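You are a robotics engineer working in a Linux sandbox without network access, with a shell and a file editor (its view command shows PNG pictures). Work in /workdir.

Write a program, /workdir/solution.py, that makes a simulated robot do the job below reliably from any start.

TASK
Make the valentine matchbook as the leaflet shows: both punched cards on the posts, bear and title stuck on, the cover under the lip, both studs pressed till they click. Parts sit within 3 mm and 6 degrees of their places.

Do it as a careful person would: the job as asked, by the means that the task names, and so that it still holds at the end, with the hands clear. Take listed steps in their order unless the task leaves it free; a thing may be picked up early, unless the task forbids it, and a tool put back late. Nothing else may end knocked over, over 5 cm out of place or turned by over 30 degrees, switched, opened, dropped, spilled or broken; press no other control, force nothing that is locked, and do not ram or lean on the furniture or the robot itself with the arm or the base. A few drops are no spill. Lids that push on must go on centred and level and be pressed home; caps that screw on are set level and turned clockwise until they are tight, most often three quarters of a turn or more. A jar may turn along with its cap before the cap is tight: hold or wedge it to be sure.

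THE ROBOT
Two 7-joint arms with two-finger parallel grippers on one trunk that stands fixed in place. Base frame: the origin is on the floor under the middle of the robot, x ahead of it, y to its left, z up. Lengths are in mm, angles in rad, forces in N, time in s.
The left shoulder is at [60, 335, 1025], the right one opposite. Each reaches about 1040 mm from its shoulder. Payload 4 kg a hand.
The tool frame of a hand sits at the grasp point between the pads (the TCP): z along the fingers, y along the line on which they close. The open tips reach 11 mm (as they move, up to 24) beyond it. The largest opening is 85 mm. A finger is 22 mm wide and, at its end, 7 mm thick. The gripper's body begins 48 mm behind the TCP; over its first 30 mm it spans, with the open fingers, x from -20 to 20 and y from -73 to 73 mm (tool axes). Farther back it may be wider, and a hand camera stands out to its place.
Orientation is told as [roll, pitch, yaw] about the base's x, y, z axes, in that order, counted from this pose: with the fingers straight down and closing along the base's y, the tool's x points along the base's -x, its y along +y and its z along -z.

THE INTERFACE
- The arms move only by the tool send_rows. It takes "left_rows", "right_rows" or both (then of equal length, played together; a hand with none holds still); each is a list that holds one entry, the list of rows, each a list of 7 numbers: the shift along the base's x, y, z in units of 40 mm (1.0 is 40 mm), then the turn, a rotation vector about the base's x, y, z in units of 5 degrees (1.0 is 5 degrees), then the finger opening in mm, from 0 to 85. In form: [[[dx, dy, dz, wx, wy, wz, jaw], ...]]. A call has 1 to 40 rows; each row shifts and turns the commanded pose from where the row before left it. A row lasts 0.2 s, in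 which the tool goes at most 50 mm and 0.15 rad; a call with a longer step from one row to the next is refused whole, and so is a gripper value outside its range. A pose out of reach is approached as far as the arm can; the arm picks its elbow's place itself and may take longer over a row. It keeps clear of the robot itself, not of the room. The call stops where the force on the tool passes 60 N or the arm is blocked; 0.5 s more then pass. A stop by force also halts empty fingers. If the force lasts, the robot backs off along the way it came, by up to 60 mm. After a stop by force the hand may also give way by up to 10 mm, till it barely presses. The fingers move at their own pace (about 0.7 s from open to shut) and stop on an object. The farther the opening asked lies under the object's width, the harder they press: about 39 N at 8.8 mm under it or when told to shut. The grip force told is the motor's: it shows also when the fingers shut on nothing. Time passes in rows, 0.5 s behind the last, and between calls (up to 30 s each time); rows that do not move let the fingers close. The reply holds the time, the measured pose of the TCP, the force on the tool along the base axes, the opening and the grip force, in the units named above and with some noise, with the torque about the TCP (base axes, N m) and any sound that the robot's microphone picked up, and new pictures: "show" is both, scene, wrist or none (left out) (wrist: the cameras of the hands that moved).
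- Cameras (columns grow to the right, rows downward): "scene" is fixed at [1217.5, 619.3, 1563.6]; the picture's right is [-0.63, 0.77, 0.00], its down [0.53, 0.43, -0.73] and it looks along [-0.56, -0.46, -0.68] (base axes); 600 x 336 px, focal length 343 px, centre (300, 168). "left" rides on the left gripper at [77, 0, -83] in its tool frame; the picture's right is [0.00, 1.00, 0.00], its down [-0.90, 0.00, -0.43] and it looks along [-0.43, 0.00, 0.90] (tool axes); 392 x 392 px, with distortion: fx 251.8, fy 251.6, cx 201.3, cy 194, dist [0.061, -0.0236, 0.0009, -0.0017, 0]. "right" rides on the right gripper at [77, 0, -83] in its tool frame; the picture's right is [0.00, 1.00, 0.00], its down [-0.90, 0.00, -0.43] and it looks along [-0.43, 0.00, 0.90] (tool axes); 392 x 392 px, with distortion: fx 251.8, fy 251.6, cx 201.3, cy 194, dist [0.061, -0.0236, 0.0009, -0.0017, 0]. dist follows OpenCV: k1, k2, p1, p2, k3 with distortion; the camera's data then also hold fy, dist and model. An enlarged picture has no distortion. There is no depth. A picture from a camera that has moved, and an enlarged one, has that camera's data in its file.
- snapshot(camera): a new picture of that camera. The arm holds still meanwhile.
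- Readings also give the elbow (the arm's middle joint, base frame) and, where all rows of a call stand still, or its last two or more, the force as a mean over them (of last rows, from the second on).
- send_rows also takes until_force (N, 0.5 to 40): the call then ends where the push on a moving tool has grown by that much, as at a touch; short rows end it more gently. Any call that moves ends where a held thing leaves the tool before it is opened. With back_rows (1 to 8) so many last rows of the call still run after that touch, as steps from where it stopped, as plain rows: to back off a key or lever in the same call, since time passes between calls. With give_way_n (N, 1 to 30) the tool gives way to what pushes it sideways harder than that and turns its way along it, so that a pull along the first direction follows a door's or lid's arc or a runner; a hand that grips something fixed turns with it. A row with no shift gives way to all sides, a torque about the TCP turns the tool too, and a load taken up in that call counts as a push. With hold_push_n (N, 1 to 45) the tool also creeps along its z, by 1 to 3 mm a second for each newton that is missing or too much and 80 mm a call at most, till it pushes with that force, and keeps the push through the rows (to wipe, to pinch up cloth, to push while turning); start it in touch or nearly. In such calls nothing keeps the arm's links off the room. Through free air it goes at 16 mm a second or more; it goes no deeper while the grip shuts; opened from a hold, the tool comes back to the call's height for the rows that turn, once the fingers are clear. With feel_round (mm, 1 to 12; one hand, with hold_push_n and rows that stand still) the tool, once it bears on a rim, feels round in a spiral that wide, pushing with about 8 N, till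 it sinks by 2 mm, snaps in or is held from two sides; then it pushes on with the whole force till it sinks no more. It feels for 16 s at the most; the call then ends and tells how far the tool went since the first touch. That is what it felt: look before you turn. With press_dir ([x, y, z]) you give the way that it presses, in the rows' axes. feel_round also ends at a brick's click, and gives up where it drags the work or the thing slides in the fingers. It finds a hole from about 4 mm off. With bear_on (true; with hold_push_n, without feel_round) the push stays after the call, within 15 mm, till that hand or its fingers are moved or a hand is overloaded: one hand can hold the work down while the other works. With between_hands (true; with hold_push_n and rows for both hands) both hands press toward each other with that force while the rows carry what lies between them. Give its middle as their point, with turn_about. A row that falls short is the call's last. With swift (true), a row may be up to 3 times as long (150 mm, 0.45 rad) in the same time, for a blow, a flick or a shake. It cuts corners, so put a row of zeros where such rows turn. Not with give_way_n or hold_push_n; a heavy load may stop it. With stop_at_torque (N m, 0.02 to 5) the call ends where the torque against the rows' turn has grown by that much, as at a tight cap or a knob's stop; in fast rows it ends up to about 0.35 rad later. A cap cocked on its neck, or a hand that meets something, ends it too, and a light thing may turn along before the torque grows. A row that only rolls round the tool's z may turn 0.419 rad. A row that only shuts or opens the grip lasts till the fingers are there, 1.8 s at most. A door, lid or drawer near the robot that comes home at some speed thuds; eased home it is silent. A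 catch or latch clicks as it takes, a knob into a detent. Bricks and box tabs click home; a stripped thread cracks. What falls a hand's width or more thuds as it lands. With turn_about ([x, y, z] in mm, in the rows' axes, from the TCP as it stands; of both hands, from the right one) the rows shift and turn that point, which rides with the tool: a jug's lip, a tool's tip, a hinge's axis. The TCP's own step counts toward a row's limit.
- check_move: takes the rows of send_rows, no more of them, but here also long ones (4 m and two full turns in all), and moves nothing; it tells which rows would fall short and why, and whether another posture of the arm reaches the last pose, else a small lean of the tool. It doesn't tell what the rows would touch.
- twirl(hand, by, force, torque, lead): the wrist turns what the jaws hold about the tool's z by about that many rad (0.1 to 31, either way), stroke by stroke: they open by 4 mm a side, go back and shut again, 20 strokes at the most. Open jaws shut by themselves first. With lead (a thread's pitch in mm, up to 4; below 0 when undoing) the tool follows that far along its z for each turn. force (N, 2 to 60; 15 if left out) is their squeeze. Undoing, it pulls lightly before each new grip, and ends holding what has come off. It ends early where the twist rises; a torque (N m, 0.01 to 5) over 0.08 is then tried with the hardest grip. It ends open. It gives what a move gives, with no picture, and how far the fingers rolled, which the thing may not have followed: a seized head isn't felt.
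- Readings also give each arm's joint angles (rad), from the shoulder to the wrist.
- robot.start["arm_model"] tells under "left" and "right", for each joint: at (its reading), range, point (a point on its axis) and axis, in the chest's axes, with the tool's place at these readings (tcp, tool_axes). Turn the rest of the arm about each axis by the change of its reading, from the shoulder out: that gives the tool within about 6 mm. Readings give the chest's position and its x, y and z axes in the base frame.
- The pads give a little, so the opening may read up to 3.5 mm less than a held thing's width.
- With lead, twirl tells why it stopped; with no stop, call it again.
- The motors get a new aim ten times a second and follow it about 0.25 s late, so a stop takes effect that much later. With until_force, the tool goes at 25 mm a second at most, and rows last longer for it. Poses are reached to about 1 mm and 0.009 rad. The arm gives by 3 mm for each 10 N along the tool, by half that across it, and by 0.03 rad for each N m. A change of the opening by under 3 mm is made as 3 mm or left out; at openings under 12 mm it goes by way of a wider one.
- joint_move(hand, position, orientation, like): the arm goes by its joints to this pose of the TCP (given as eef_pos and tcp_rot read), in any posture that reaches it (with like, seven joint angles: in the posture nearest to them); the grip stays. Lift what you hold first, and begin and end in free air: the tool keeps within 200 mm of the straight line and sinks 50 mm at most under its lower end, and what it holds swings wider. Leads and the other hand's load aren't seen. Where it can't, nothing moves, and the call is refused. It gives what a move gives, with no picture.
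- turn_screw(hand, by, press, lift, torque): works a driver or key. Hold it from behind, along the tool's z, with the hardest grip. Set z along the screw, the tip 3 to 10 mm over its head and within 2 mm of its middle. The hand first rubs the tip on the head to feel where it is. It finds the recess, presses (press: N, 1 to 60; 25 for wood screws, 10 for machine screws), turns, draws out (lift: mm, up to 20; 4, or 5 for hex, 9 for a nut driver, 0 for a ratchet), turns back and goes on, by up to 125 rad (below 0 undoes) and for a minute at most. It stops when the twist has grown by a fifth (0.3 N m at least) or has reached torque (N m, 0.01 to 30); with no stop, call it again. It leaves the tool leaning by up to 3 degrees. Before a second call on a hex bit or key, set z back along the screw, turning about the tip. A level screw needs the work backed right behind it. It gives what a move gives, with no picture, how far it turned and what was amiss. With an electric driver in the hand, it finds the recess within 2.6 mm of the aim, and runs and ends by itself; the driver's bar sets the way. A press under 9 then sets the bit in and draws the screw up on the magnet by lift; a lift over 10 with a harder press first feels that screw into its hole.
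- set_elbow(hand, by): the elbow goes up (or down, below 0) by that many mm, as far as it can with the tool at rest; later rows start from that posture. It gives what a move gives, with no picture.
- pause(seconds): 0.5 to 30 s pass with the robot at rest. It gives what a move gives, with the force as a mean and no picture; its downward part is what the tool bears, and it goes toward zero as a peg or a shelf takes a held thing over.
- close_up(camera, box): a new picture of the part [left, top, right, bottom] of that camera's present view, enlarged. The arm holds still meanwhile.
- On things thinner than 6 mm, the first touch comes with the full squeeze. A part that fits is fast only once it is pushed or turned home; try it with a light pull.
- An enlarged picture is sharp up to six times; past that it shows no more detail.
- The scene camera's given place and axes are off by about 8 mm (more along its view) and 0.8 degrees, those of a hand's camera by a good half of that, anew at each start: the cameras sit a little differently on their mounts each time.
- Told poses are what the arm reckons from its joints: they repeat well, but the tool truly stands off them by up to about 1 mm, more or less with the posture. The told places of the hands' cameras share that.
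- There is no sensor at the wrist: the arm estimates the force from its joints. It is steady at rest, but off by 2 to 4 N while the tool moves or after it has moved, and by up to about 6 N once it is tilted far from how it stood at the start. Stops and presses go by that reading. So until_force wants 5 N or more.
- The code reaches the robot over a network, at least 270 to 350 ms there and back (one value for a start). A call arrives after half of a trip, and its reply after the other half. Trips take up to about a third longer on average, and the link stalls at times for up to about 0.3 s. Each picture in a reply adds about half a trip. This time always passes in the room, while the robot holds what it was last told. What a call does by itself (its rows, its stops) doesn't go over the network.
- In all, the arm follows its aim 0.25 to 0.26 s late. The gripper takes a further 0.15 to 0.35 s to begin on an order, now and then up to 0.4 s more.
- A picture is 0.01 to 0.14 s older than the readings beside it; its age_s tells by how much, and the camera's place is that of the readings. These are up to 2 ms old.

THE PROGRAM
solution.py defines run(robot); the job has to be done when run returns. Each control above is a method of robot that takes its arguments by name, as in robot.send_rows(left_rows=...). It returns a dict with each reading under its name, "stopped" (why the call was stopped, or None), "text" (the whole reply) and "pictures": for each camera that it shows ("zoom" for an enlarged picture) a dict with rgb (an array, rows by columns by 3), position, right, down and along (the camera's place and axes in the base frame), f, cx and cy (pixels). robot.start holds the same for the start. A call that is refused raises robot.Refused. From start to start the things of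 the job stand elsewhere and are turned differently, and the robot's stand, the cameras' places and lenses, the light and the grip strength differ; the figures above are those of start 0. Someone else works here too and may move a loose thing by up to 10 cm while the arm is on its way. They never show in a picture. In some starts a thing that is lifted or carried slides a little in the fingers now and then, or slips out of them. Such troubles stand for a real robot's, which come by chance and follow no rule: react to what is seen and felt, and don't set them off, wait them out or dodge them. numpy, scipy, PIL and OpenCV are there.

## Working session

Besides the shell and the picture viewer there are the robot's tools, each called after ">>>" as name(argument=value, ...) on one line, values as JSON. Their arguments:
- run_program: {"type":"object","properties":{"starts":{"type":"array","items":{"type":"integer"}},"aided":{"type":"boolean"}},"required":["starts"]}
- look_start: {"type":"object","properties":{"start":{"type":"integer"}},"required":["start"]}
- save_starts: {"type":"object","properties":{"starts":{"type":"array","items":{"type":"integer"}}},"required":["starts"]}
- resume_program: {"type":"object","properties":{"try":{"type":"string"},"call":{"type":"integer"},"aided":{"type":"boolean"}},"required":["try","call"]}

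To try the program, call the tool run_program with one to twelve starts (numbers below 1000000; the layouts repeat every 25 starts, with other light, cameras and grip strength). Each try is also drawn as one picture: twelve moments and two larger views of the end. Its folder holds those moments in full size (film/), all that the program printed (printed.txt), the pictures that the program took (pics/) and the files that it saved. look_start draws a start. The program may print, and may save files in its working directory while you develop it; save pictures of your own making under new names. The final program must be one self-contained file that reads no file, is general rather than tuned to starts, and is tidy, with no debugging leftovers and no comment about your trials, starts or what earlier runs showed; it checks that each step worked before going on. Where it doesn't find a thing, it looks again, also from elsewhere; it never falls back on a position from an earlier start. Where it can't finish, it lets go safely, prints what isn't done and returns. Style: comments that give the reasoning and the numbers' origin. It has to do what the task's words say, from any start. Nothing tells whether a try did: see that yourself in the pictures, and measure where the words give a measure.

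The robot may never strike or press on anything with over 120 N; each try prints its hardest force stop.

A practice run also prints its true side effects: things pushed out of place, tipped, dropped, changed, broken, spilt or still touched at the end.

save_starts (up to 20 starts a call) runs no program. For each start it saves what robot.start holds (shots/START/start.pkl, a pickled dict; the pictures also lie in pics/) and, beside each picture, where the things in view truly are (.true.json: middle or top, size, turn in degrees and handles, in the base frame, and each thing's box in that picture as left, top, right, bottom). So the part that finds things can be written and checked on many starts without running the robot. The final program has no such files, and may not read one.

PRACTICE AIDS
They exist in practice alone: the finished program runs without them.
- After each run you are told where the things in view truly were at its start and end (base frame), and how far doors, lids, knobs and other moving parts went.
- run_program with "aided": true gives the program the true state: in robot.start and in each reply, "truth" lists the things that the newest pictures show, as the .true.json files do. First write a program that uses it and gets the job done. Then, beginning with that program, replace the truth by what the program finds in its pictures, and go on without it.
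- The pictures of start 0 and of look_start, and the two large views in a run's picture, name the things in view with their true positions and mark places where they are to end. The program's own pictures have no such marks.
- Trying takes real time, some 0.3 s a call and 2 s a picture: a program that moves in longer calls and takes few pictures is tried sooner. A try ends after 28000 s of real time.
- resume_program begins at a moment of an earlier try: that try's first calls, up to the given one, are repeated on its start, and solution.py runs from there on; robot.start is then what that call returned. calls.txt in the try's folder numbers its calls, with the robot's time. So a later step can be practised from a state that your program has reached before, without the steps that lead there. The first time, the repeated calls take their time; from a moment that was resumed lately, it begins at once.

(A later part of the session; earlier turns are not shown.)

```bash
cd /workdir; cat src/a_base.py
```

```text
"""Make the valentine matchbook: cards on the posts, bear, cover, lip, studs, title.

Lengths are in mm, angles in degrees, forces in N.  Places on the book are given in the book's frame:
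origin in the middle of the back panel's upper face, y along the wrap toward the lip, z up.
The sizes of the parts were measured in enlarged pictures, their places on the book in the leaflet.
"""
import itertools
from contextlib import contextmanager, suppress

import cv2
import numpy as np
from scipy.ndimage import gaussian_filter1d, map_coordinates
from scipy.optimize import least_squares
from scipy.spatial.transform import Rotation

UP = np.array([0.0, 0.0, 1.0])
DOWN = np.diag([-1.0, 1.0, -1.0])           # tool axes at roll = pitch = yaw = 0
CAMERA = np.array([77.0, 0.0, -83.0])       # the hand camera's place in the tool frame
WRIST, REACH = 309.0, 722.0                 # arm model: wrist behind the TCP; shoulder to wrist is 731 at most
YAW_RANGE = {"left": (-35.0, 305.0), "right": (-305.0, 25.0)}   # what the last joint allows
POSTURE = (-40, 25, -45, 80, 20, 85, 100)   # joint angles at rest; the right arm's are counted as a mirror image


class Failure(Exception):
    """A step could not be done; the text says what was seen or felt."""


class Slip(Failure):
    """What the fingers held has left them."""


# ---------------------------------------------------------------- geometry

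def vec(*values):
    return np.array(values, float)


def turn(rotvec):
    return Rotation.from_rotvec(np.radians(rotvec)).as_matrix()


def rotvec(matrix):
    return np.degrees(Rotation.from_matrix(matrix).as_rotvec())


def heading(angle):
    return vec(np.cos(np.radians(angle)), np.sin(np.radians(angle)), 0)


def bearing(direction):
    return np.degrees(np.arctan2(direction[1], direction[0]))


def orient(yaw, tilt=0.0, toward=0.0):
    """Tool axes for fingers pointing down at this yaw, the wrist then leant by tilt toward a bearing."""
    return turn(tilt * heading(toward + 90)) @ turn(yaw * UP) @ DOWN


def tip(opening):
    """How far the finger tips lie beyond the TCP: 11 mm open, 24.5 shut, on a 57.5 mm link."""
    return np.sqrt(57.5 ** 2 - (37 - (85.4 - opening) / 2) ** 2) - 33


class Frame:
    """A place with axes; calling it turns local coordinates into the base frame."""

    def __init__(self, origin, axes=np.eye(3)):
        self.origin, self.axes = np.array(origin, float), axes

    def __call__(self, *point):
        return self.origin + np.asarray(point[0] if len(point) == 1 else point, float) @ self.axes.T

    def local(self, points):
        return (np.asarray(points, float) - self.origin) @ self.axes

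    def moved(self, shift, spin=(0, 0, 0)):
        return Frame(self(shift), self.axes @ turn(spin))

    def seen_from(self, other):
        return Frame(other.local(self.origin), other.axes.T @ self.axes)

    def carried_by(self, other):
        return Frame(other(self.origin), other.axes @ self.axes)

    @property
    def yaw(self):
        return bearing(self.axes[:, 0])

    def level(self):
        return Frame(self.origin, turn(self.yaw * UP))


def posed(anchor, axes, point):
    """The pose that brings a point of the tool (anchor) to a point of the room."""
    return Frame(point - axes @ anchor, axes)


def raised(frame, by):
    return Frame(frame.origin + by * UP, frame.axes)


def carrying(held, place):
    """The pose that brings a part, which sits in the tool's frame as `held`, to a place."""
    return Frame((0, 0, 0)).seen_from(held).carried_by(place)


# ---------------------------------------------------------------- pictures

class Picture:
    """A picture whose camera pose is corrected by the calibration of the hand that took it."""

    def __init__(self, data, arm):
        self.data, self.arm = data, arm
        self.rgb = data["rgb"].astype(np.float32)
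        axes = np.column_stack([data["right"], data["down"], data["along"]])
        self.told = Frame(data["position"] - arm.skew, Rotation.from_matrix(axes).as_matrix())
        self.eye = self.mounted(arm.mount, arm.bias)

    def mounted(self, mount, bias):
        return Frame(self.told.origin + bias, self.told.axes).moved(mount[:3], mount[3:])

    def pixels(self, points):
        d, local = self.data, self.eye.local(points)
        depth = np.maximum(local[..., 2], 1.0)
        x, y = np.clip(local[..., 0] / depth, -1.2, 1.2), np.clip(local[..., 1] / depth, -1.2, 1.2)
        k1, k2, p1, p2, k3 = d["dist"] if d.get("dist") is not None else np.zeros(5)
        r2 = x * x + y * y
        gain = 1 + r2 * (k1 + r2 * (k2 + r2 * k3))
        u = x * gain + 2 * p1 * x * y + p2 * (r2 + 2 * x * x)
        v = y * gain + p1 * (r2 + 2 * y * y) + 2 * p2 * x * y
        return np.stack([d["cx"] + d["f"] * u, d["cy"] + d.get("fy", d["f"]) * v], -1)

    def sample(self, image, points):
        """Values of a one-channel image at 3-D points; NaN outside the picture."""
        px = self.pixels(points) - 0.5
        return map_coordinates(image, [px[..., 1], px[..., 0]], order=1, cval=np.nan)

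    def pixel_size(self, point):
        return np.linalg.norm(point - self.eye.origin) / self.data["f"]

    def red(self):
        """The mat is dark blue-green, so every part stands out from it in the red channel."""
        return self.rgb[..., 0]

    def redness(self):
        """About 0.4 on a stud, 0.27 on the lip and the title, under 0.15 on all else near the board."""
        red, green, _ = cv2.split(cv2.GaussianBlur(self.rgb, (0, 0), 0.8))
        return (red - green) / (red + green + 20)

    def likeness(self, points):
        """Brightest where the colour is that found at these points. Shadows count a third as much as hue."""
        own = [np.nanmedian(self.sample(self.rgb[..., k], points)) for k in range(3)]
        change = cv2.GaussianBlur(self.rgb, (0, 0), 0.8) - np.nan_to_num(own).astype(np.float32)
        return -np.linalg.norm(change - 0.67 * change.mean(2, keepdims=True), axis=2)


def plane_grid(frame, half_x, half_y, step):
    x, y = np.meshgrid(np.arange(-half_x, half_x + step / 2, step),
                       np.arange(-half_y, half_y + step / 2, step), indexing="ij")
    return frame(np.stack([x, y, 0 * x], -1))


class Outline:
    """Points along a flat part's edge, on its upper face, with their outward normals."""

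    def __init__(self, corners, thickness, holes=(), spacing=2.0, margin=2.0):
        corners = np.array([(x, y, 0.0) for x, y in corners]).reshape(-1, 3)
        points, normals = [], []
        for a, b in zip(corners, np.roll(corners, -1, 0)):
            length = np.linalg.norm(b - a)
            inset = min(margin, length / 3)
            for s in np.linspace(inset, length - inset, max(1, int(length / spacing))):
                points.append(a + (b - a) * s / length)
                normals.append(np.cross(b - a, UP) / length)
        for (x, y, radius), angle in itertools.product(holes, range(0, 360, 20)):
            points.append(vec(x, y, 0) + radius * heading(angle))
            normals.append(-heading(angle))
        self.corners, self.thickness = corners, thickness
        self.points, self.normals = np.array(points), np.array(normals)


def box(x0, x1, y0, y1):
    return [(x0, y0), (x1, y0), (x1, y1), (x0, y1)]


def trace(picture, image, frame, outline, reach):
    """Look up to `reach` across the outline for the step from bright inside to dark outside.

    Gives which points found one, the rays to it in the camera's axes, and each one's uncertainty.
    """
    pixel = picture.pixel_size(frame.origin)
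    blur = max(reach / 8, pixel)
    s = np.arange(-reach - 2 * blur, reach + 2 * blur, blur / 2)
    lines = outline.points[:, None] + s[:, None] * outline.normals[:, None]
    profile = picture.sample(image, frame(lines))
    seen = np.isfinite(profile).all(1)
    fall = -gaussian_filter1d(np.nan_to_num(profile), 2, axis=1, order=1, mode="nearest")
    rows, peak = np.arange(len(fall)), fall[:, 3:-3].argmax(1) + 3
    before, top, after = (fall[rows, peak + k] for k in (-1, 0, 1))
    seen &= (top >= before) & (top >= after) & (top > 0)
    if seen.any():
        seen &= top > 0.3 * np.percentile(top[seen], 75)
    offset = s[peak] + blur / 4 * (before - after) / np.minimum(before - 2 * top + after, -1e-6)
    found = outline.points + offset[:, None] * outline.normals
    # An edge that faces the camera shows its cut side too, which may pass for part or for ground.
    view = frame.local(picture.eye.origin) - outline.points
    side = outline.thickness * np.maximum((view * outline.normals).sum(1) / view[:, 2], 0)
    found -= 0.5 * side[:, None] * outline.normals
    return seen, picture.eye.local(frame(found[seen])), (max(reach / 8, 0.5 * pixel, 0.1) + side)[seen]


def misfit(eye, frame, outline, seen, rays, sigma):
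    """By how many sigmas the traced rays miss the outline when the part lies at `frame`."""
    eye = eye.seen_from(frame)
    rays = rays @ eye.axes.T
    hits = eye.origin - rays * (eye.origin[2] / rays[:, 2:])
    return ((hits - outline.points[seen]) * outline.normals[seen]).sum(1) / sigma


def tamed(residuals):
    """Cauchy weighting, so that edges of fingers, shadows or print do not pull a fit."""
    return np.sign(residuals) * np.sqrt(np.log1p(residuals ** 2))


FLAT = vec(20, 20, 0.01, 0.01, 0.01, 20)    # how free each of x, y, z and the three turns is in a fit


def fit(picture, image, frame, outline, reach=8.0, freedom=FLAT):
    """Draw an outline onto a part's edges, coarse to fine. Gives its frame and the points that agree."""
    change, agree = np.zeros(6), np.zeros(len(outline.points), bool)
    finest = max(min(reach, 1.2), 3 * picture.pixel_size(frame.origin))
    for r in np.geomspace(max(reach, finest), finest, 4):
        edges = trace(picture, image, frame.moved(change[:3], change[3:]), outline, r)
        if edges[0].sum() < 8:
            return frame, agree

        def errors(c):
            return misfit(picture.eye, frame.moved(c[:3], c[3:]), outline, *edges)

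        change = least_squares(lambda c: np.r_[tamed(errors(c)), c / freedom], change,
                               x_scale=np.minimum(freedom, 1), method="lm").x
    agree[np.flatnonzero(edges[0])[np.abs(errors(change)) < 2.5]] = True
    return frame.moved(change[:3], change[3:]), agree


# ---------------------------------------------------------------- arms

class Arm:
    """One arm, worked in base coordinates that are corrected by its own small `bias`."""

    def __init__(self, robot, side, shared):
        self.robot, self.side, self.shared = robot, side, shared
        sign = 1 if side == "left" else -1
        self.shoulder = vec(60, sign * 335, 1025)
        self.home = Frame((480, sign * 420, 1100), orient(sign * 90))     # higher than anything on the table
        self.lens = robot.start["pictures"][side]
        self.mount, self.bias, self.skew, self.skews = np.zeros(6), np.zeros(3), np.zeros(3), []
        self.jaw = 85.0
        self.aim = self.tool
        self.source = None                  # while it holds something: the pose in which it took it

    def reading(self, name):
        return self.shared["reply"][f"{self.side}_{name}"]

    @property
    def tool(self):
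        return Frame(self.reading("eef_pos") + self.bias,
                     Rotation.from_euler("xyz", self.reading("tcp_rot")).as_matrix() @ DOWN)

    @property
    def support(self):
        """The upward force on the tool."""
        return self.reading("ft_force")[2]

    def lean_and_yaw(self, axes):
        """Split an orientation into a lean and a yaw within the wrist's range, so turns go the right way round."""
        back = -axes[:, 2]
        lean = np.degrees(np.arccos(np.clip(back[2], -1, 1))) * heading(bearing(back) + 90)
        yaw = bearing((turn(-lean) @ axes @ DOWN)[:, 0])
        middle = np.mean(YAW_RANGE[self.side])
        return np.r_[lean[:2], middle + (yaw - middle + 180) % 360 - 180]

    def reaches(self, pose):
        low, high = YAW_RANGE[self.side]
        return (np.linalg.norm(pose(0, 0, -WRIST) - self.shoulder) < REACH
                and low <= self.lean_and_yaw(pose.axes)[2] <= high)

    def rows_to(self, pose, speed):
        """Rows of `speed` mm and at most 7.5 degrees from the present aim to a pose."""
        start, a, b = self.aim.origin, self.lean_and_yaw(self.aim.axes), self.lean_and_yaw(pose.axes)
        count = int(max(np.linalg.norm(pose.origin - start) / speed, np.linalg.norm(b - a) / 7.5)) + 1
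        rows = []
        for part in np.linspace(0, 1, count + 1)[1:]:
            angles = a + (b - a) * part
            step = Frame(start + (pose.origin - start) * part, turn(vec(*angles[:2], 0)) @ orient(angles[2]))
            rows.append([*(step.origin - self.aim.origin) / 40, *rotvec(step.axes @ self.aim.axes.T) / 5, self.jaw])
            self.aim = step
        return rows

    def send(self, rows, rest=1, **options):
        rows = np.array(rows + [[0] * 6 + [self.jaw]] * rest, float).tolist()
        for first in range(0, len(rows), 40):
            reply = self.robot.send_rows(**{f"{self.side}_rows": [rows[first:first + 40]]}, **options)
            self.shared["reply"] = reply
            self.shared["snaps"] += "heard: snap" in reply["text"]
            log_reply(self, reply)
            if reply["stopped"]:
                self.aim = self.tool
                if "left the tool" in reply["stopped"]:
                    self.source = None
                    raise Slip(f"something slipped out of the {self.side} hand")
                raise Failure(f"the {self.side} hand was stopped: {reply['stopped']}")

    def follow(self, *poses, speed=35.0, rest=1):
        """Go on from the commanded pose, as is right while touching something."""
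        self.send([row for pose in poses for row in self.rows_to(pose, speed)], rest)

    def play(self, steps, speed):
        """Follow (pose, opening) pairs."""
        rows = []
        for pose, self.jaw in steps:
            rows += self.rows_to(pose, speed)
        self.send(rows, rest=2)

    def pose_at(self, angles):
        """Where the tool stands at these joint angles, by the arm's model."""
        model = self.robot.start["arm_model"][self.side]
        pose = Frame(model["tcp"], np.transpose(model["tool_axes"]))
        for change, point, axis in reversed(list(zip(angles - model["at"], model["point"], model["axis"]))):
            spin = turn(np.degrees(change) * np.array(axis))
            pose = Frame(point + spin @ (pose.origin - point), spin @ pose.axes)
        return Frame(pose.origin + self.robot.start["chest position"], pose.axes)

    def unwind(self):
        """Take up the rest posture, every joint far from its ends. A joint move strays too far if it is over 100 degrees."""
        now, goal = np.array(self.reading("joint angles")), np.radians(POSTURE)
        stages = np.linspace(now, goal, int(np.degrees(np.abs(goal - now).max()) / 100) * 2 + 2)[1:-1]
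        for pose, angles in [(self.pose_at(angles), angles) for angles in stages] + [(self.home, goal)]:
            self.shared["reply"] = self.robot.joint_move(
                hand=self.side, position=pose.origin.tolist(), like=angles.tolist(),
                orientation=Rotation.from_matrix(pose.axes @ DOWN).as_euler("xyz").tolist())
            log("unwound", self.side, np.degrees(self.reading("joint angles")).round(), self.tool.origin)
        self.aim = self.tool

    def shift(self, by, speed=10.0, rest=1):
        self.follow(Frame(self.aim.origin + by, self.aim.axes), speed=speed, rest=rest)

    def go(self, *poses, speed=35.0, jaw=None):
        """Go through free air, from the measured pose so that errors do not add up."""
        self.aim = self.tool
        self.jaw = self.jaw if jaw is None else jaw
        self.follow(*poses, speed=speed)

    def lower(self, pose, *heights):
        """Come down over a pose by way of these heights.

        Joint friction scatters each stop by about 0.3 mm, so only half of what is left gets corrected.
        """
        self.go(raised(pose, heights[0]), speed=10)
        for height in heights[1:]:
            error = self.tool.seen_from(self.aim)
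            self.aim = self.aim.moved(error.origin / 2, rotvec(error.axes) / 2)
            self.follow(raised(pose, height), speed=2)

    def grip(self, opening):
        self.jaw = opening
        self.send([], rest=5)
        return self.reading("grip_width")

    def seize(self, opening, width):
        """Close on a thing of this width. The pads give, so the opening reads up to 3.5 mm less."""
        pose = self.aim
        if abs(self.grip(opening) - (width - 1)) > 2.5 or self.reading("grasp_force") < 8:
            raise Failure(f"the {self.side} hand did not get a grip")
        self.source = pose

    def release(self, opening):
        self.source = None
        self.grip(opening)

    def press(self, force, step=2.0, depth=40.0):
        """Sink until the tool bears `force` more than now, or something clicks. Says whether it got that far.

        A force stop would make the other hand give way too, so this goes by steps. The arm yields
        aslant under load and would drag the loose wrap; each step takes that drift back.
        """
        base, start, snaps = self.support, self.tool.origin, self.shared["snaps"]
        for _ in range(int(depth / step)):
            drift = (start - self.tool.origin) * vec(1, 1, 0)
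            self.shift(0.8 * drift - UP * step, speed=1.0, rest=2)
            if self.support - base >= force or self.shared["snaps"] > snaps:
                return True
        return False

    def feel_round(self):
        """Feel for a hole within 4 mm. Such a call always ends with a stop."""
        with suppress(Failure):
            self.send([], rest=3, hold_push_n=5, feel_round=4, press_dir=[0, 0, -1])

    def ease(self):
        """Take the load off without dragging what the tool bears on."""
        self.follow(self.tool, speed=3, rest=2)

    def picture(self, data):
        """The told places of camera and tool disagree by a steady millimetre or so; the tool's is taken as right."""
        self.skews.append(data["position"] + self.bias - self.tool(CAMERA))
        self.skew = np.median(self.skews, axis=0)
        return Picture(data, self)

    def snapshot(self):
        return self.picture(self.robot.snapshot(camera=self.side)["pictures"][self.side])

    def zoom(self, points, margin=10.0):
        """An enlarged picture that holds these points with a margin in mm around them."""
        tool = self.tool
        axes = tool.axes @ np.column_stack([(0, 1, 0), (-0.902, 0, -0.431), (-0.431, 0, 0.902)])
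        view = Picture(dict(self.lens, position=tool(CAMERA) - self.bias + self.skew,
                            right=axes[:, 0], down=axes[:, 1], along=axes[:, 2]), self)
        points, size = np.atleast_2d(points), view.rgb.shape[0]
        px = np.clip(view.pixels(points), 0, size)
        half = np.ptp(px, axis=0).max() / 2 + margin / view.pixel_size(points.mean(0))
        half = int(np.clip(half, size / 12 + 1, size / 2))
        u, v = np.clip((px.min(0) + px.max(0)) / 2, half, size - half).astype(int).tolist()
        reply = self.robot.close_up(camera=self.side, box=[u - half, v - half, u + half, v + half])
        return self.picture(reply["pictures"]["zoom"])
```

```bash
cd /workdir; cat src/b_kit.py src/c_job.py
```

```text
# ---------------------------------------------------------------- the kit

WRAP_Z = 769.0                              # first guess of the wrap's height; each hand then feels it
MAT, TABLE = -11.0, -19.0                   # heights under the wrap's upper face
WRAP = Outline(box(-35, 35, -147, 82), 1.0, spacing=3)
POSTS, POST_TOP = ((18, 43), (-18, 43)), 6.6
CLOSED, COVER_TOP = Outline(box(-35, 35, -53, 51.5), 1.0, spacing=3), 7.3
LIP = Outline(box(-35, 35, 29, 51.5), 1.0)
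SOCKET = Outline([1.3 * heading(a)[:2] for a in range(0, 360, 20)], 0.0)
HOLDERS, HOLDER_TOP, HOLDER_FLOOR = ((-75, -160), (-75, -205)), -2.5, -6.7
CARD = Outline(box(-29, 29, -48, 48), 1.2, holes=[(-18, 41, 3), (18, 41, 3)])
TITLE = Outline([(-28, -7), (28, -7), (28, 7), (-28, 7), (-20.4, 0)], 2.0)
BEAR = Outline([(-7.5, -32), (-2.8, -31.5), (-0.5, -29), (6.8, -28.1), (8.2, -26), (8.5, -23), (11.2, -19.8),
                (10.6, -18.3), (7.8, -17.8), (7.4, -13), (12.4, -4.6), (12.7, -0.7), (9, 5.1), (9.4, 15.5),
                (5.2, 16.9), (4.6, 26.1), (6, 30.4), (4.2, 32.1), (-0.8, 30.3), (-5.9, 32.2), (-7.6, 30.3),
                (-5.9, 25.6), (-6.2, 17.1), (-9.4, 15.8), (-9.4, 3.7), (-12, 0.9), (-12.8, -2.3), (-9.4, -10.8),
                (-6.8, -13.1), (-7.4, -18.1), (-11.2, -21.9), (-9.2, -24.3), (-10, -26), (-9.4, -30.5)], 2.4)

# Boxes (x0, x1, y0, y1, top, slant in x per height) that a hand keeps out of: table, board, the craft
# things behind the board, and the leaflet's slanting stand on its left with the ribs that prop it.
ROOM = [(-160, 900, -900, 900, TABLE, 0), (-105, 95, -300, 240, MAT, 0), (150, 900, -900, 900, 40, 0),
        (-135, -62, 258, 750, 250, 0.52), (-60, 110, 330, 750, 250, 0)]


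class Part:
    """A flat part: its bed on the board, where to look first, and its place on the book."""

    def __init__(self, name, outline, bed, place):
        self.name, self.outline, self.bed, self.place = name, outline, vec(*bed), vec(*place)
        self.half = np.abs(outline.corners).max(0)[:2]
        self.width = 2 * self.half[0]       # every part is pinched across x
        self.frame = self.face = None       # where it was last seen, and its print as seen there


def hand_balls(opening):
    """Points and balls (x, y, z, radius) that stand for fingers, links, body, camera and wrist, in the tool frame."""
    end, half = tip(opening), opening / 2
    fingers = [(x, side * (half + out), end - back, 0) for x in (-11, -4, 4, 11) for side in (-1, 1)
               for out, back in ((0, 0), (7, 0), (7, 6), (14, 12), (14, 24))]
    links = [(0, side * (half / 2 + 30), -30, 18) for side in (-1, 1)]
    body = [(0, y, -63, 24) for y in (-50, -17, 17, 50)]
    return np.array(fingers + links + body + [(77, 0, -95, 25)] + [(0, 0, z, 46) for z in range(-125, -310, -45)])


def clearance(pose, opening, boxes):
    """The least distance between a hand and boxes that stand on the ground; pose and boxes share one frame."""
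    balls, boxes = hand_balls(opening), np.array(boxes, float)
    x, y, z = pose(balls[:, :3]).T[..., None]
    x0, x1, y0, y1, top, slant = boxes.T
    gaps = np.stack([np.maximum(x0 + slant * z - x, x - x1 - slant * z), np.maximum(y0 - y, y - y1), z - top])
    distance = np.linalg.norm(np.maximum(gaps, 0), axis=0) + np.minimum(gaps.max(0), 0)
    return (distance - balls[:, 3:]).min()


def pinch(point, axes, opening, depth):
    """The pose in which the pads close round `point` and their lowest corner is `depth` under it."""
    slope = axes[2, 0]
    low = np.clip(25 * slope, -11, 11)      # the more the hand leans, the nearer its low corner the pad bears
    return posed(vec(-low, 0, tip(opening)), axes, point - UP * (depth - (11 - abs(low)) * abs(slope)))


def paint(corners, size, step, yaw):
    """A polygon as a mask on a square plane_grid, turned by yaw."""
    corners = np.array(corners)[:, :2] @ turn(yaw * UP)[:2, :2].T
    mask = np.zeros((int(2 * size / step + 1.5),) * 2, np.uint8)
    cv2.fillPoly(mask, [np.round(((corners + size) / step)[:, ::-1] * 16).astype(np.int32)], 1, shift=4)
    return mask


def flatten(picture, image, frame, half_x, half_y, step):
    """A plane as seen from straight above; what is out of view gets the picture's median."""
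    blur = max(0.5, 0.4 * step / picture.pixel_size(frame.origin))
    flat = picture.sample(cv2.GaussianBlur(image, (0, 0), blur), plane_grid(frame, half_x, half_y, step))
    return np.nan_to_num(flat, nan=np.median(image)).astype(np.float32)


def search(picture, image, around, half, outline, yaws, step=2.0, rim=8.0):
    """Where on a plane a bright shape with a dark rim fits best. Gives its frame and the correlation."""
    size = np.ceil((np.linalg.norm(outline.corners, axis=1).max() + rim) / step) * step
    flat = flatten(picture, image, around, half[0] + size, half[1] + size, step)
    disc = cv2.getStructuringElement(cv2.MORPH_ELLIPSE, (int(2 * rim / step) + 1,) * 2)
    best = (around, -1.0)
    for yaw in yaws:
        shape = paint(outline.corners, size, step, yaw)
        score = cv2.matchTemplate(flat, shape.astype(np.float32), cv2.TM_CCOEFF_NORMED,
                                  mask=cv2.dilate(shape, disc).astype(np.float32))
        score = np.where(np.abs(score) <= 1, score, 0)
        i, j = np.unravel_index(score.argmax(), score.shape)
        if score[i, j] > best[1]:
            best = (around.moved(vec(i * step - half[0], j * step - half[1], 0), yaw * UP), float(score[i, j]))
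    return best


# ---------------------------------------------------------------- the job

CORNER = vec(-11, 0, tip(0))                # the low corner of shut fingers when the camera is on the upper side
PRESSER = orient(118, 60, 118)              # the left hand's thin way in beside the right one, clear of the stand
CALIBRATION_VIEWS = {                       # yaw, distance, lean, bearing of the lean, place along the wrap
    "right": [(-10, 280, 0, 180, -60), (-270, 230, 10, -90, -60), (-180, 200, 25, 180, -30), (-90, 140, 20, -90, 30)],
    "left": [(10, 280, 0, 180, 0), (270, 230, 10, 135, -30), (180, 200, 25, 180, -30), (90, 140, 15, 135, 20)]}


class Bench:
    """The two arms at the board: getting about, and finding the wrap."""

    def __init__(self, robot):
        self.shared = {"reply": robot.start, "snaps": 0}
        self.left, self.right = Arm(robot, "left", self.shared), Arm(robot, "right", self.shared)
        self.board = self.book = None       # the wrap where it first lay, and where it lies now

    def free(self, arm, pose, opening, boxes=(), margin=1.0):
        return arm.reaches(pose) and clearance(pose.seen_from(self.board), opening, ROOM + list(boxes)) > margin

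    def gate(self):
        """The left hand's way in and out, in front of the leaflet stand."""
        return Frame(self.board(-150, 130, 220), orient(70))

    def travel(self, arm, pose, jaw=None, height=55.0):
        """Go up, over and down, with the finger tips at least `height` over the wrap on the way."""
        here, level = arm.tool, self.board.origin[2] + height + 24
        path = [raised(here, level - here.origin[2])] if here.origin[2] < level else []
        if arm is self.left and (self.board.local(here.origin)[1] > 260) != (self.board.local(pose.origin)[1] > 260):
            path.append(self.gate())
        if pose.origin[2] < level:
            path.append(raised(pose, level - pose.origin[2]))
        arm.go(*path, pose, jaw=jaw)
        error = arm.tool.seen_from(pose)
        if np.linalg.norm(error.origin) > 4 or np.linalg.norm(rotvec(error.axes)) > 3:
            raise Failure(f"the {arm.side} arm did not reach the pose asked of it")

    def rest(self, arm, jaw=None):
        self.travel(arm, arm.home, jaw)
        log("rest", arm.side, np.degrees(arm.reading("joint angles")).round())
        if arm.reading("joint angles")[5] < 0:      # the wrist has flipped over on the way
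            arm.unwind()

    def make_way(self, arm):
        """Send the other hand to its rest, unless it is there."""
        other = self.left if arm is self.right else self.right
        if np.linalg.norm(other.tool.origin - other.home.origin) > 20:
            self.rest(other)

    def let_go(self, arm):
        """Put what the hand holds back where it came from, and lift the hand clear."""
        if arm.source is not None:
            with suppress(Failure):
                self.travel(arm, raised(arm.source, 12))
                arm.lower(arm.source, 5, 0.5)
            arm.release(arm.reading("grip_width") + 10)
        if arm.tool.origin[2] < WRAP_Z + 70:
            arm.go(raised(arm.tool, 30), speed=6)

    @contextmanager
    def guarded(self, *arms):
        """If what is done within fails, say why and free these hands (both, if none is named), ready for another try."""
        try:
            yield
        except Failure as failure:
            print(f"trouble: {failure}")
            log("TROUBLE", failure); truth(self.left.robot, "stud", "punched", "sticker", cam="scene")
            for arm in arms or (self.right, self.left):
                with suppress(Failure):
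                    self.let_go(arm)

    def viewpoint(self, arm, target, yaw, distance, lean=0.0, toward=None, aside=10.0):
        """A pose with the target `distance` from the camera and `aside` degrees off the fingers' direction.

        The wrist leans toward the shoulder, or as asked, by as much more as reach and room need.
        """
        toward = bearing(arm.shoulder - target) if toward is None else toward
        anchor = CAMERA + distance * (turn(vec(0, -aside, 0)) @ UP)
        for more, swing in itertools.product(range(0, 45, 3), (0, -25, 25)):
            pose = posed(anchor, orient(yaw, lean + more, toward + swing), target)
            if self.free(arm, pose, 85, margin=12):
                return pose
        raise Failure(f"the {arm.side} hand cannot look at {np.round(target)}")

    def find_wrap(self):
        """Find the long bright wrap on the dark board, from high above."""
        for y in (-60, -200, 60):
            self.right.go(Frame((560, y, 1090), orient(-20, 10, 180)))
            picture = self.right.snapshot()
            frame, score = search(picture, picture.red(), Frame((640, y, WRAP_Z)), (159, 219), WRAP,
                                  range(-24, 25, 3), step=3, rim=18)
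            frame, agree = fit(picture, picture.red(), frame, WRAP)
            log("wrap coarse", frame, score, agree.mean())
            if score > 0.7 and agree.mean() > 0.6:
                self.book = self.board = frame
                return
        raise Failure("the wrap is not to be seen on the table")

    def calibrate(self, arm):
        """Find how the camera sits on its mount, from views of the wrap and a touch. Gives the wrap's frame."""
        shots = []
        for yaw, distance, lean, toward, y in CALIBRATION_VIEWS[arm.side]:
            self.travel(arm, self.viewpoint(arm, self.book(0, y, 0), yaw, distance, lean, toward, aside=18), jaw=85)
            picture = arm.zoom(self.book(WRAP.corners), margin=18)
            frame, agree = fit(picture, picture.red(), self.book, WRAP, 14, vec(20, 20, 5, 0.5, 0.5, 5))
            log("view", arm.side, yaw, frame, agree.mean())
            if agree.mean() > 0.45:
                shots.append((picture, trace(picture, picture.red(), frame, WRAP, 2.0)))
        if len(shots) < 3:
            raise Failure(f"the {arm.side} camera does not show the wrap well enough")
        seen = self.solve_mount(shots, self.book, 20.0)[1]
        axes = orient(-90, 30, -90) if arm is self.right else PRESSER
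        self.travel(arm, posed(CORNER, axes, seen(0, -10, 7)), jaw=0)
        if not arm.press(5, depth=20):
            raise Failure("the wrap is not felt where it is seen")
        height = arm.tool(CORNER)[2] + 0.3  # pad and card give that much under 5 N
        log("felt", seen, height, arm.reading("ft_force"))
        arm.shift(15 * UP)
        arm.mount, wrap = self.solve_mount(shots, raised(seen, height - seen.origin[2]), 0.1)
        return wrap

    @staticmethod
    def solve_mount(shots, guess, height_error):
        # Unknowns and their spreads: the mount, the wrap's place and yaw, and the arm's own error in each view.
        spread = np.r_[4, 4, 10, [0.3] * 3, 20, 20, height_error, 5, ([0.4] * 3 + [0.05] * 3) * len(shots)]

        def wrap(c):
            return guess.level().moved(c[6:9], c[9] * UP)

        def errors(c):
            return np.concatenate([misfit(p.mounted(c[:6] + own, 0), wrap(c), WRAP, *edges)
                                   for (p, edges), own in zip(shots, c[10:].reshape(-1, 6))])

        c = np.zeros(len(spread))
        for weigh in (lambda r: r / 3, tamed):
            c = least_squares(lambda c: np.r_[weigh(errors(c)), c / spread], c, x_scale=spread, method="lm").x
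        log("mount", c[:6], wrap(c), "rms", np.median(np.abs(errors(c))))
        return c[:6], wrap(c)

    def set_up(self):
        """Find the wrap and bring both hands to agree on where it is."""
        for arm in (self.left, self.right):
            arm.go(raised(arm.tool, arm.home.origin[2] - arm.tool.origin[2]))
            arm.unwind()
        self.find_wrap()
        self.book = self.board = self.calibrate(self.right)
        self.rest(self.right)
        self.left.bias = self.book.origin - self.calibrate(self.left).origin
        self.rest(self.left)
```

```bash
cd /workdir; cat src/d_parts.py src/e_folds.py
```

```text
PITCH = 4.5     # a card is threaded holes first: at this slope they reach the bottom with the finger tips


class Parts(Bench):
    """Taking the flat parts from their beds and putting them on the book."""

    def __init__(self, robot):
        super().__init__(robot)
        self.closed = False
        self.parts = [Part("blue card", CARD, bed=(35, 185), place=(0, 2, 1.2)),
                      Part("pink card", CARD, bed=(35, -245), place=(0, 2, 2.4)),
                      Part("bear", BEAR, bed=(-60, 168), place=(0, -7.5, 4.8)),
                      Part("title", TITLE, bed=(-60, -265), place=(0, -35, 9))]

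    def find_book(self, picture, outline=WRAP, height=0.0, reach=6.0):
        """Measure the wrap anew: it lies loose and creeps when it is touched."""
        frame, agree = fit(picture, picture.red(), raised(self.book, height), outline, reach, vec(5, 5, 0.2, 0.05, 0.05, 3))
        log("book", raised(frame, -height).seen_from(self.board), agree.sum())
        if agree.sum() < 25:
            raise Failure("the wrap is no longer where it was")
        self.move_book(frame)

    def move_book(self, frame):
        self.book = Frame(vec(*frame.origin[:2], self.book.origin[2]), frame.level().axes)

    def see_socket(self, picture, x, reach=5):
        """The dark mouth of the post at x."""
        socket, score = search(picture, -picture.red(), self.book.moved((x, 43, POST_TOP)), (3, reach), SOCKET, [0], 0.1, 0.7)
        log("socket", self.book.local(socket.origin), score)
        if score < 0.7:
            raise Failure("a post's mouth is not to be seen")
        return socket

    def find_posts(self, picture):
        """The wrap's sides give its turn; the posts themselves, which matter most, its place."""
        self.find_book(picture)
        a, b = (self.book.local(self.see_socket(picture, x).origin) - (x, 43, POST_TOP) for x in (18, -18))
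        if np.linalg.norm(a - b) > 1.5:
            raise Failure("the posts are not to be made out")
        self.book = self.book.moved((a + b) / 2)

    def look_at_book(self):
        """Find the book within 10 cm of where it was, in a view that no hand or part hides."""
        arm = self.right
        self.make_way(arm)
        self.travel(arm, self.viewpoint(arm, self.book(0, 0 if self.closed else -30, 0), -90, 270, 25, -90, aside=25), jaw=85)
        picture = arm.snapshot()
        # Plinth and beds are as bright as the shut book, but not as red as its lip.
        image, outline, height = (picture.redness(), LIP, COVER_TOP) if self.closed else (picture.red(), WRAP, 0)
        frame, score = search(picture, image, raised(self.book, height), (100, 100), outline, range(-21, 22, 3))
        log("book coarse", frame.seen_from(self.board), score)
        if score < 0.55:
            raise Failure("the book is not to be seen on the board")
        self.move_book(frame)
        picture = arm.zoom(self.book((CLOSED if self.closed else WRAP).corners), margin=20)
        if self.closed:
            self.move_book(fit(picture, picture.redness(), raised(self.book, height), LIP, 4)[0])
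            log("lip", self.book.seen_from(self.board))
            self.find_book(picture, CLOSED, height, reach=2.5)
        else:
            self.find_book(picture)
        keep("book", picture, book=self.book); truth(arm.robot, "wrap", cam="right")
        return picture

    def choose_grip(self, part, grips, depth, place):
        """The first of these grips (arm, point, axes) that is free both at the part and at its place."""
        for arm, point, axes in grips:
            poses = [pinch(f(point), f.axes @ axes, part.width, depth) for f in (part.frame, place)]
            if all(self.free(arm, raised(pose, up), part.width + 12) for pose in poses for up in (0, 25)):
                return arm, point, axes
        raise Failure(f"no hand can carry the {part.name} from where it lies")

    def locate(self, arm, part):
        picture = arm.zoom(part.frame(part.outline.corners), margin=12)
        frame, score = search(picture, picture.red(), part.frame, (10, 10), part.outline, range(-8, 9, 4), step=1, rim=4)
        frame, agree = fit(picture, picture.red(), frame, part.outline, 3, vec(9, 9, 0.3, 0.1, 0.1, 9))
        log("locate", part.name, frame.seen_from(self.board), score, agree.mean())
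        if score < 0.5 or agree.mean() < 0.45:
            return False
        part.frame = frame.level()
        part.face = flatten(picture, picture.rgb[..., 1], part.frame, *np.round(part.half), 0.5)
        return True

    def take(self, part, grips, depth, place):
        """Pinch a part by its edges and lift it. Gives the arm and the part's frame in the tool's."""
        part.frame = self.board.moved(vec(*part.bed, part.outline.thickness + 1))
        arm, point, axes = self.choose_grip(part, grips, depth, place)

        def pose():
            return pinch(part.frame(point), part.frame.axes @ axes, part.width, depth)

        self.make_way(arm)
        self.travel(arm, raised(pose(), 25), jaw=part.width + 12)
        if not self.locate(arm, part):
            raise Failure(f"the {part.name} is not on its bed")
        arm.lower(pose(), 8, 3, 0)
        arm.seize(part.width - 3, part.width)
        log("gripped", arm.side, point, arm.reading("grip_width"), arm.reading("grasp_force"), arm.tool.origin - pose().origin)
        held = part.frame.seen_from(arm.tool)
        arm.shift(25 * UP, speed=8)
        return arm, held

    # ------------------------------------------------------------ cards

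    def card_grips(self):
        """With the camera over the holes; upright if the reach allows, else leant toward the shoulder."""
        for lean, y in itertools.product((0, 10, 20, 30, 40), (-10, -20, -33)):
            yield self.right, vec(0, y, 0), orient(-90, lean, -90)
            yield self.left, vec(0, y, 0), orient(-90, lean, 90)

    @staticmethod
    def see_card(picture, guess, freedom):
        image = picture.likeness(plane_grid(guess.moved((0, 22, 0)), 20, 12, 2))
        frame, agree = fit(picture, image, guess, CARD, 2, freedom)
        log("card", frame.seen_from(guess), rotvec(frame.seen_from(guess).axes), agree.mean())
        return frame

    def thread_card(self, part):
        def place(height, back=0.0):
            """The card with its holes' upper rims at this height over the posts' feet."""
            return self.book.moved((0, 43 - back, height), (-PITCH, 0, 0)).moved((0, -41, 0))

        def look():
            return arm.zoom(self.book([(x, y, 4) for x in (-35, 35) for y in (15, 82)]), margin=5)

        arm, held = self.take(part, self.card_grips(), 3.8, place(POST_TOP))
        for _ in range(6):
            # High up the card hides the wrap, and its edges show against the dark mat.
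            self.travel(arm, carrying(held, place(45)))
            card = held.carried_by(arm.tool)
            held = self.see_card(arm.zoom(card(CARD.corners)), card, vec(1, 3, 1, 2, 1, 1)).seen_from(arm.tool)
            # Just short of the posts, one picture holds both them and the holes.
            arm.lower(carrying(held, place(POST_TOP + 3, back=14)), 6, 0)
            picture = look()
            self.find_posts(picture)
            held = self.see_card(picture, held.carried_by(arm.tool), vec(2, 3, 0.05, 0.05, 0.5, 1)).seen_from(arm.tool)
            arm.lower(carrying(held, place(POST_TOP + 2)), 5, 3, 1.5, 0)
            log("above", self.book.local(held.carried_by(arm.tool)(0, 41, 0)))
            arm.shift(-4.5 * UP, speed=1)
            card = self.see_card(look(), held.carried_by(arm.tool), vec(2, 0.1, 0.05, 5, 0.5, 1))
            log("holes", self.book.local(card(0, 41, 0)))
            if self.book.local(card(0, 41, 0))[2] < POST_TOP - 0.7:
                break
            arm.shift(10 * UP, speed=3)
        else:
            raise Failure(f"the {part.name} does not go onto the posts")
        arm.release(part.width + 7)
        arm.shift(25 * UP, speed=8)
        picture = arm.zoom(self.book([(x, y, 0) for x in (-35, 35) for y in (-46, 82)]), margin=5)
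        self.find_book(picture)
        self.check_place(part, self.see_card(picture, self.book.moved(part.place), vec(2, 3, 1, 5, 1, 2)))

    def check_place(self, part, seen):
        error = seen.seen_from(self.book.moved(part.place))
        if np.linalg.norm(error.origin) > 3 or np.linalg.norm(rotvec(error.axes)) > 6:
            raise Failure(f"the {part.name} lies off its place")

    # ------------------------------------------------------------ stickers

    @staticmethod
    def see_print(picture, part, guess):
        """Find a sticker near a guess by its own print, whatever lies behind it. Gives frame and correlation."""
        half, best = np.round(part.half), (guess, -1.0)
        shape = paint(part.outline.corners, half.max(), 0.5, 0)
        cut = (2 * (half.max() - half)).astype(int)
        mask = shape[cut[0]:len(shape) - cut[0], cut[1]:len(shape) - cut[1]].astype(np.float32)
        for yaw in np.arange(-12, 12.1, 0.75):
            around = guess.moved((0, 0, 0), yaw * UP)
            flat = flatten(picture, picture.rgb[..., 1], around, *half + 8, 0.5)
            score = cv2.matchTemplate(flat, part.face, cv2.TM_CCOEFF_NORMED, mask=mask)
            i, j = np.unravel_index(np.nan_to_num(score).argmax(), score.shape)
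            if score[i, j] > best[1]:
                best = (around.moved((i / 2 - 8, j / 2 - 8, 0)), float(score[i, j]))
        log("print", best[0].seen_from(guess), best[1])
        return best

    def stick(self, part, hold, spot):
        """The right hand brings a sticker. Its glue clings to fingers, so the left pins it down before they open."""
        def place():
            return self.book.moved(part.place)

        def look():
            return arm.zoom(place()(part.outline.corners), margin=20)

        self.look_at_book()
        gap = 1.6                           # the finger tips reach 1.2 mm under the sticker
        grips = [(self.right, vec(0, hold, 0), orient(-90, 45, -90))]
        arm, held = self.take(part, grips, part.outline.thickness + 1.2, place())
        self.travel(arm, carrying(held, raised(place(), 12)))
        self.travel(self.left, posed(CORNER, self.book.axes @ PRESSER, place()(-20, spot + 40, 30)), jaw=0)
        held = self.see_print(look(), part, held.carried_by(arm.tool))[0].seen_from(arm.tool)
        arm.lower(carrying(held, place()), 8, 4, gap)
        log("lowered", place().local(held.carried_by(arm.tool).origin), arm.reading("ft_force"))
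        self.left.lower(posed(CORNER, self.book.axes @ PRESSER, place()(0, spot, gap)), 12, 2)
        self.left.press(4, step=1)
        log("pinned", place().local(self.left.tool(CORNER)), self.left.reading("ft_force"), arm.reading("ft_force"))
        arm.release(part.width + 10)
        arm.shift(self.book.axes @ vec(0, -15, 25), speed=5)
        hinges(arm.robot, "pinned")
        self.left.press(3, step=1)
        log("pressed", place().local(self.left.tool(CORNER)), self.left.reading("ft_force"))
        hinges(arm.robot, 'pressed')
        self.left.ease()
        self.left.shift(15 * UP, speed=3)
        self.left.shift(self.book.axes @ vec(-20, 40, 10))
        self.look_at_book()
        self.check_place(part, self.see_print(look(), part, place())[0])


LIP_END = Outline(box(-35, 35, 50, 82), 1.0)


class Flap:
    """A narrow strip and a panel that hinge on one end of the back, and the hand that folds them.

    Pushing on the panel bends the inner crease alone, and card springs back. So each crease is first
    overbent by itself: the inner one by pushing, the outer one by pinching the panel and swinging it.
    """

    def __init__(self, book, arm, side, strip, x, edge):
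        self.book, self.arm, self.side, self.strip, self.x, self.edge = book, arm, side, strip, x, edge

    def step(self, inner, outer, along, roll, pitch, opening, off=0.5, outside=0.0):
        """Pose and opening that put the outer finger's tip `along` the panel, `off` its outer face.

        inner and outer are the creases' angles; the wrist leans outward by roll, toward the robot by pitch.
        """
        a, c = np.radians(inner), np.radians(inner + outer)
        out = 52 + self.strip * np.cos(a) + along * np.cos(c) + off * np.sin(c)
        up = -0.5 + self.strip * np.sin(a) + along * np.sin(c) - off * np.cos(c)
        axes = self.book.axes @ turn(vec(-self.side * roll, 0, 0)) @ orient(180, pitch, 180)
        anchor = vec(self.edge, -self.side * (opening / 2 + outside), tip(opening))
        return posed(anchor, axes, self.book(self.x, self.side * out, up)), opening

    def play(self, steps, speed):
        try:
            self.arm.play([self.step(*step) for step in steps], speed)
        except Slip:                        # the flap stays between the fingers, so folding can go on
            self.arm.play([self.step(*steps[-1])], speed)
        if VERBOSE: hinges(self.arm.robot, str(steps[-1][:2]))


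class Folds(Parts):
    def fold_cover(self):
        left, right = self.left, self.right
        cover = Flap(self.book, right, -1, 7, 0, 0)
        hold = posed(CORNER, self.book.axes @ PRESSER, self.book(0, 46, 2.4))
        self.travel(left, raised(hold, 15), jaw=0, height=25)
        left.lower(hold, 8, 2)
        if not left.press(6, depth=16):
            raise Failure("the left hand does not get a hold on the book")
        start = cover.step(0, 0, 93, 45, 0, 30, 3.7)[0]
        self.travel(right, raised(start, 30), jaw=30)
        self.find_book(right.zoom(self.book(WRAP.corners)))
        cover.book = self.book
        right.lower(cover.step(0, 0, 93, 45, 0, 30, 3.7)[0], 6, 0)
        cover.play([(0, 0, 85, 45, 0, 30, 4)], 3)
        cover.play([(3, 3, 84.5, 45, 0, 30, 4), (8, 7, 83, 45, 0, 30, 3), (17, 13, 78, 45, 0, 30, 2)]
                   + [(inner, 10, 75, 45, 0, 30) for inner in (35, 50, 65, 80, 95, 108, 118)], 8)
        cover.play([(105, 7, 75, 40, 5, 30), (95, 7, 75, 30, 10, 30), (85, 5, 75, 15, 20, 30), (77, 3, 75, 10, 30, 30)], 8)
        cover.play([(77, 3, 75, 10, 30, opening) for opening in (20, 10, 0, 0, 0)], 3)
        cover.play([(inner, 80 - inner, 75, 10, 30, 0) for inner in (60, 40, 20, 0, -22)], 2)
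        cover.play([(-22, angle + 22, 75, 90 - angle, 30, 0) for angle in (88, 94)], 8)
        cover.play([(inner, 94 - inner, 75, -4, 30, 0) for inner in (0, 20, 35, 50)], 2)
        cover.play([(50, 44, 75, -4, 30, opening) for opening in (10, 20, 30)], 3)
        cover.play([(56, 56, 72, 5, 20, 30), (62, 62, 68, 25, 10, 30), (70, 70, 65, 45, 0, 30),
                    (76, 76, 65, 45, 0, 30, 2)], 8)
        cover.play([(76, 76, 65, 45, 0, opening, 2) for opening in (20, 10, 0)], 3)
        left.shift(8 * UP, speed=3, rest=0)
        left.shift(self.book.axes @ vec(-20, 30, 30), speed=10)
        cover.play([(85, 85, 65, 45, 0, 0, 4), (90, 90, 62, 45, 0, 0, 7)], 5)
        if not right.press(10, depth=24):
            raise Failure("the right hand does not get the cover down")
        log("cover held", self.book.local(right.tool(0, 7, tip(0))), right.reading("ft_force"))
        hinges(right.robot, "cover down")

    def fold_lip(self, over=(100, 88)):
        left = self.left
        lip = Flap(self.book, left, 1, 8, -22, -11)
        self.travel(left, raised(lip.step(0, 0, 32, 40, 30, 30, 4)[0], 25), jaw=30, height=35)
        self.find_book(left.zoom(self.book(LIP_END.corners), margin=15), LIP_END)
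        lip.book = self.book
        left.lower(lip.step(0, 0, 28, 40, 30, 30, 4)[0], 8, 3, 0)
        lip.play([(0, 0, 18.5, 40, 30, 30, 4.3)], 3)
        lip.play([(3, 3, 18, 40, 30, 30, 3.5), (10, 8, 17, 40, 30, 30, 2.5), (22, 12, 15, 40, 30, 30, 1.5)]
                 + [(inner, 8, 13, 40, 30, 30) for inner in (42, 57, 72, 87, 102, over[0])], 3)
        lip.play([(95, 7, 13, 30, 30, 30), (85, 5, 12, 20, 30, 30), (77, 3, 11, 10, 30, 30)], 3)
        lip.play([(77, 3, 11, 10, 30, opening) for opening in (20, 10, 0, 0, 0)], 3)
        lip.play([(inner, 80 - inner, 11, 10, 30, 0) for inner in (60, 40, 20, 0)] + [(0, over[1], 11, 90 - over[1], 30, 0)], 2)
        lip.play([(inner, over[1] - inner, 11, 90 - over[1], 30, 0) for inner in (20, 35, 50)], 2)
        lip.play([(50, over[1] - 50, 11, 90 - over[1], 30, opening) for opening in (10, 20, 30)], 3)
        lip.play([(56, 56, 12, 10, 30, 30), (62, 62, 13, 25, 30, 30), (70, 70, 13, 40, 30, 30)], 3)
        lip.play([(76, 76, 8, 42, 30, 30, 0.5, 7), (81, 81, 9, 45, 30, 30, 0.5, 7)], 1.5)
        lip.play([(81, 81, 9, 45, 30, opening, 0.5, 7) for opening in (25, 20, 15, 10, 0, 0, 0)], 3)
        lip.play([(85, 85, 9, 40, 30, 0, 0.5, 7)], 1)
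        if not left.press(4, depth=14):
            raise Failure("the left hand does not get the lip down")
        log("lip held", self.book.local(left.tool(-11, -7, tip(0))), left.reading("ft_force"))
        hinges(left.robot, "lip down")
        self.closed = True
```

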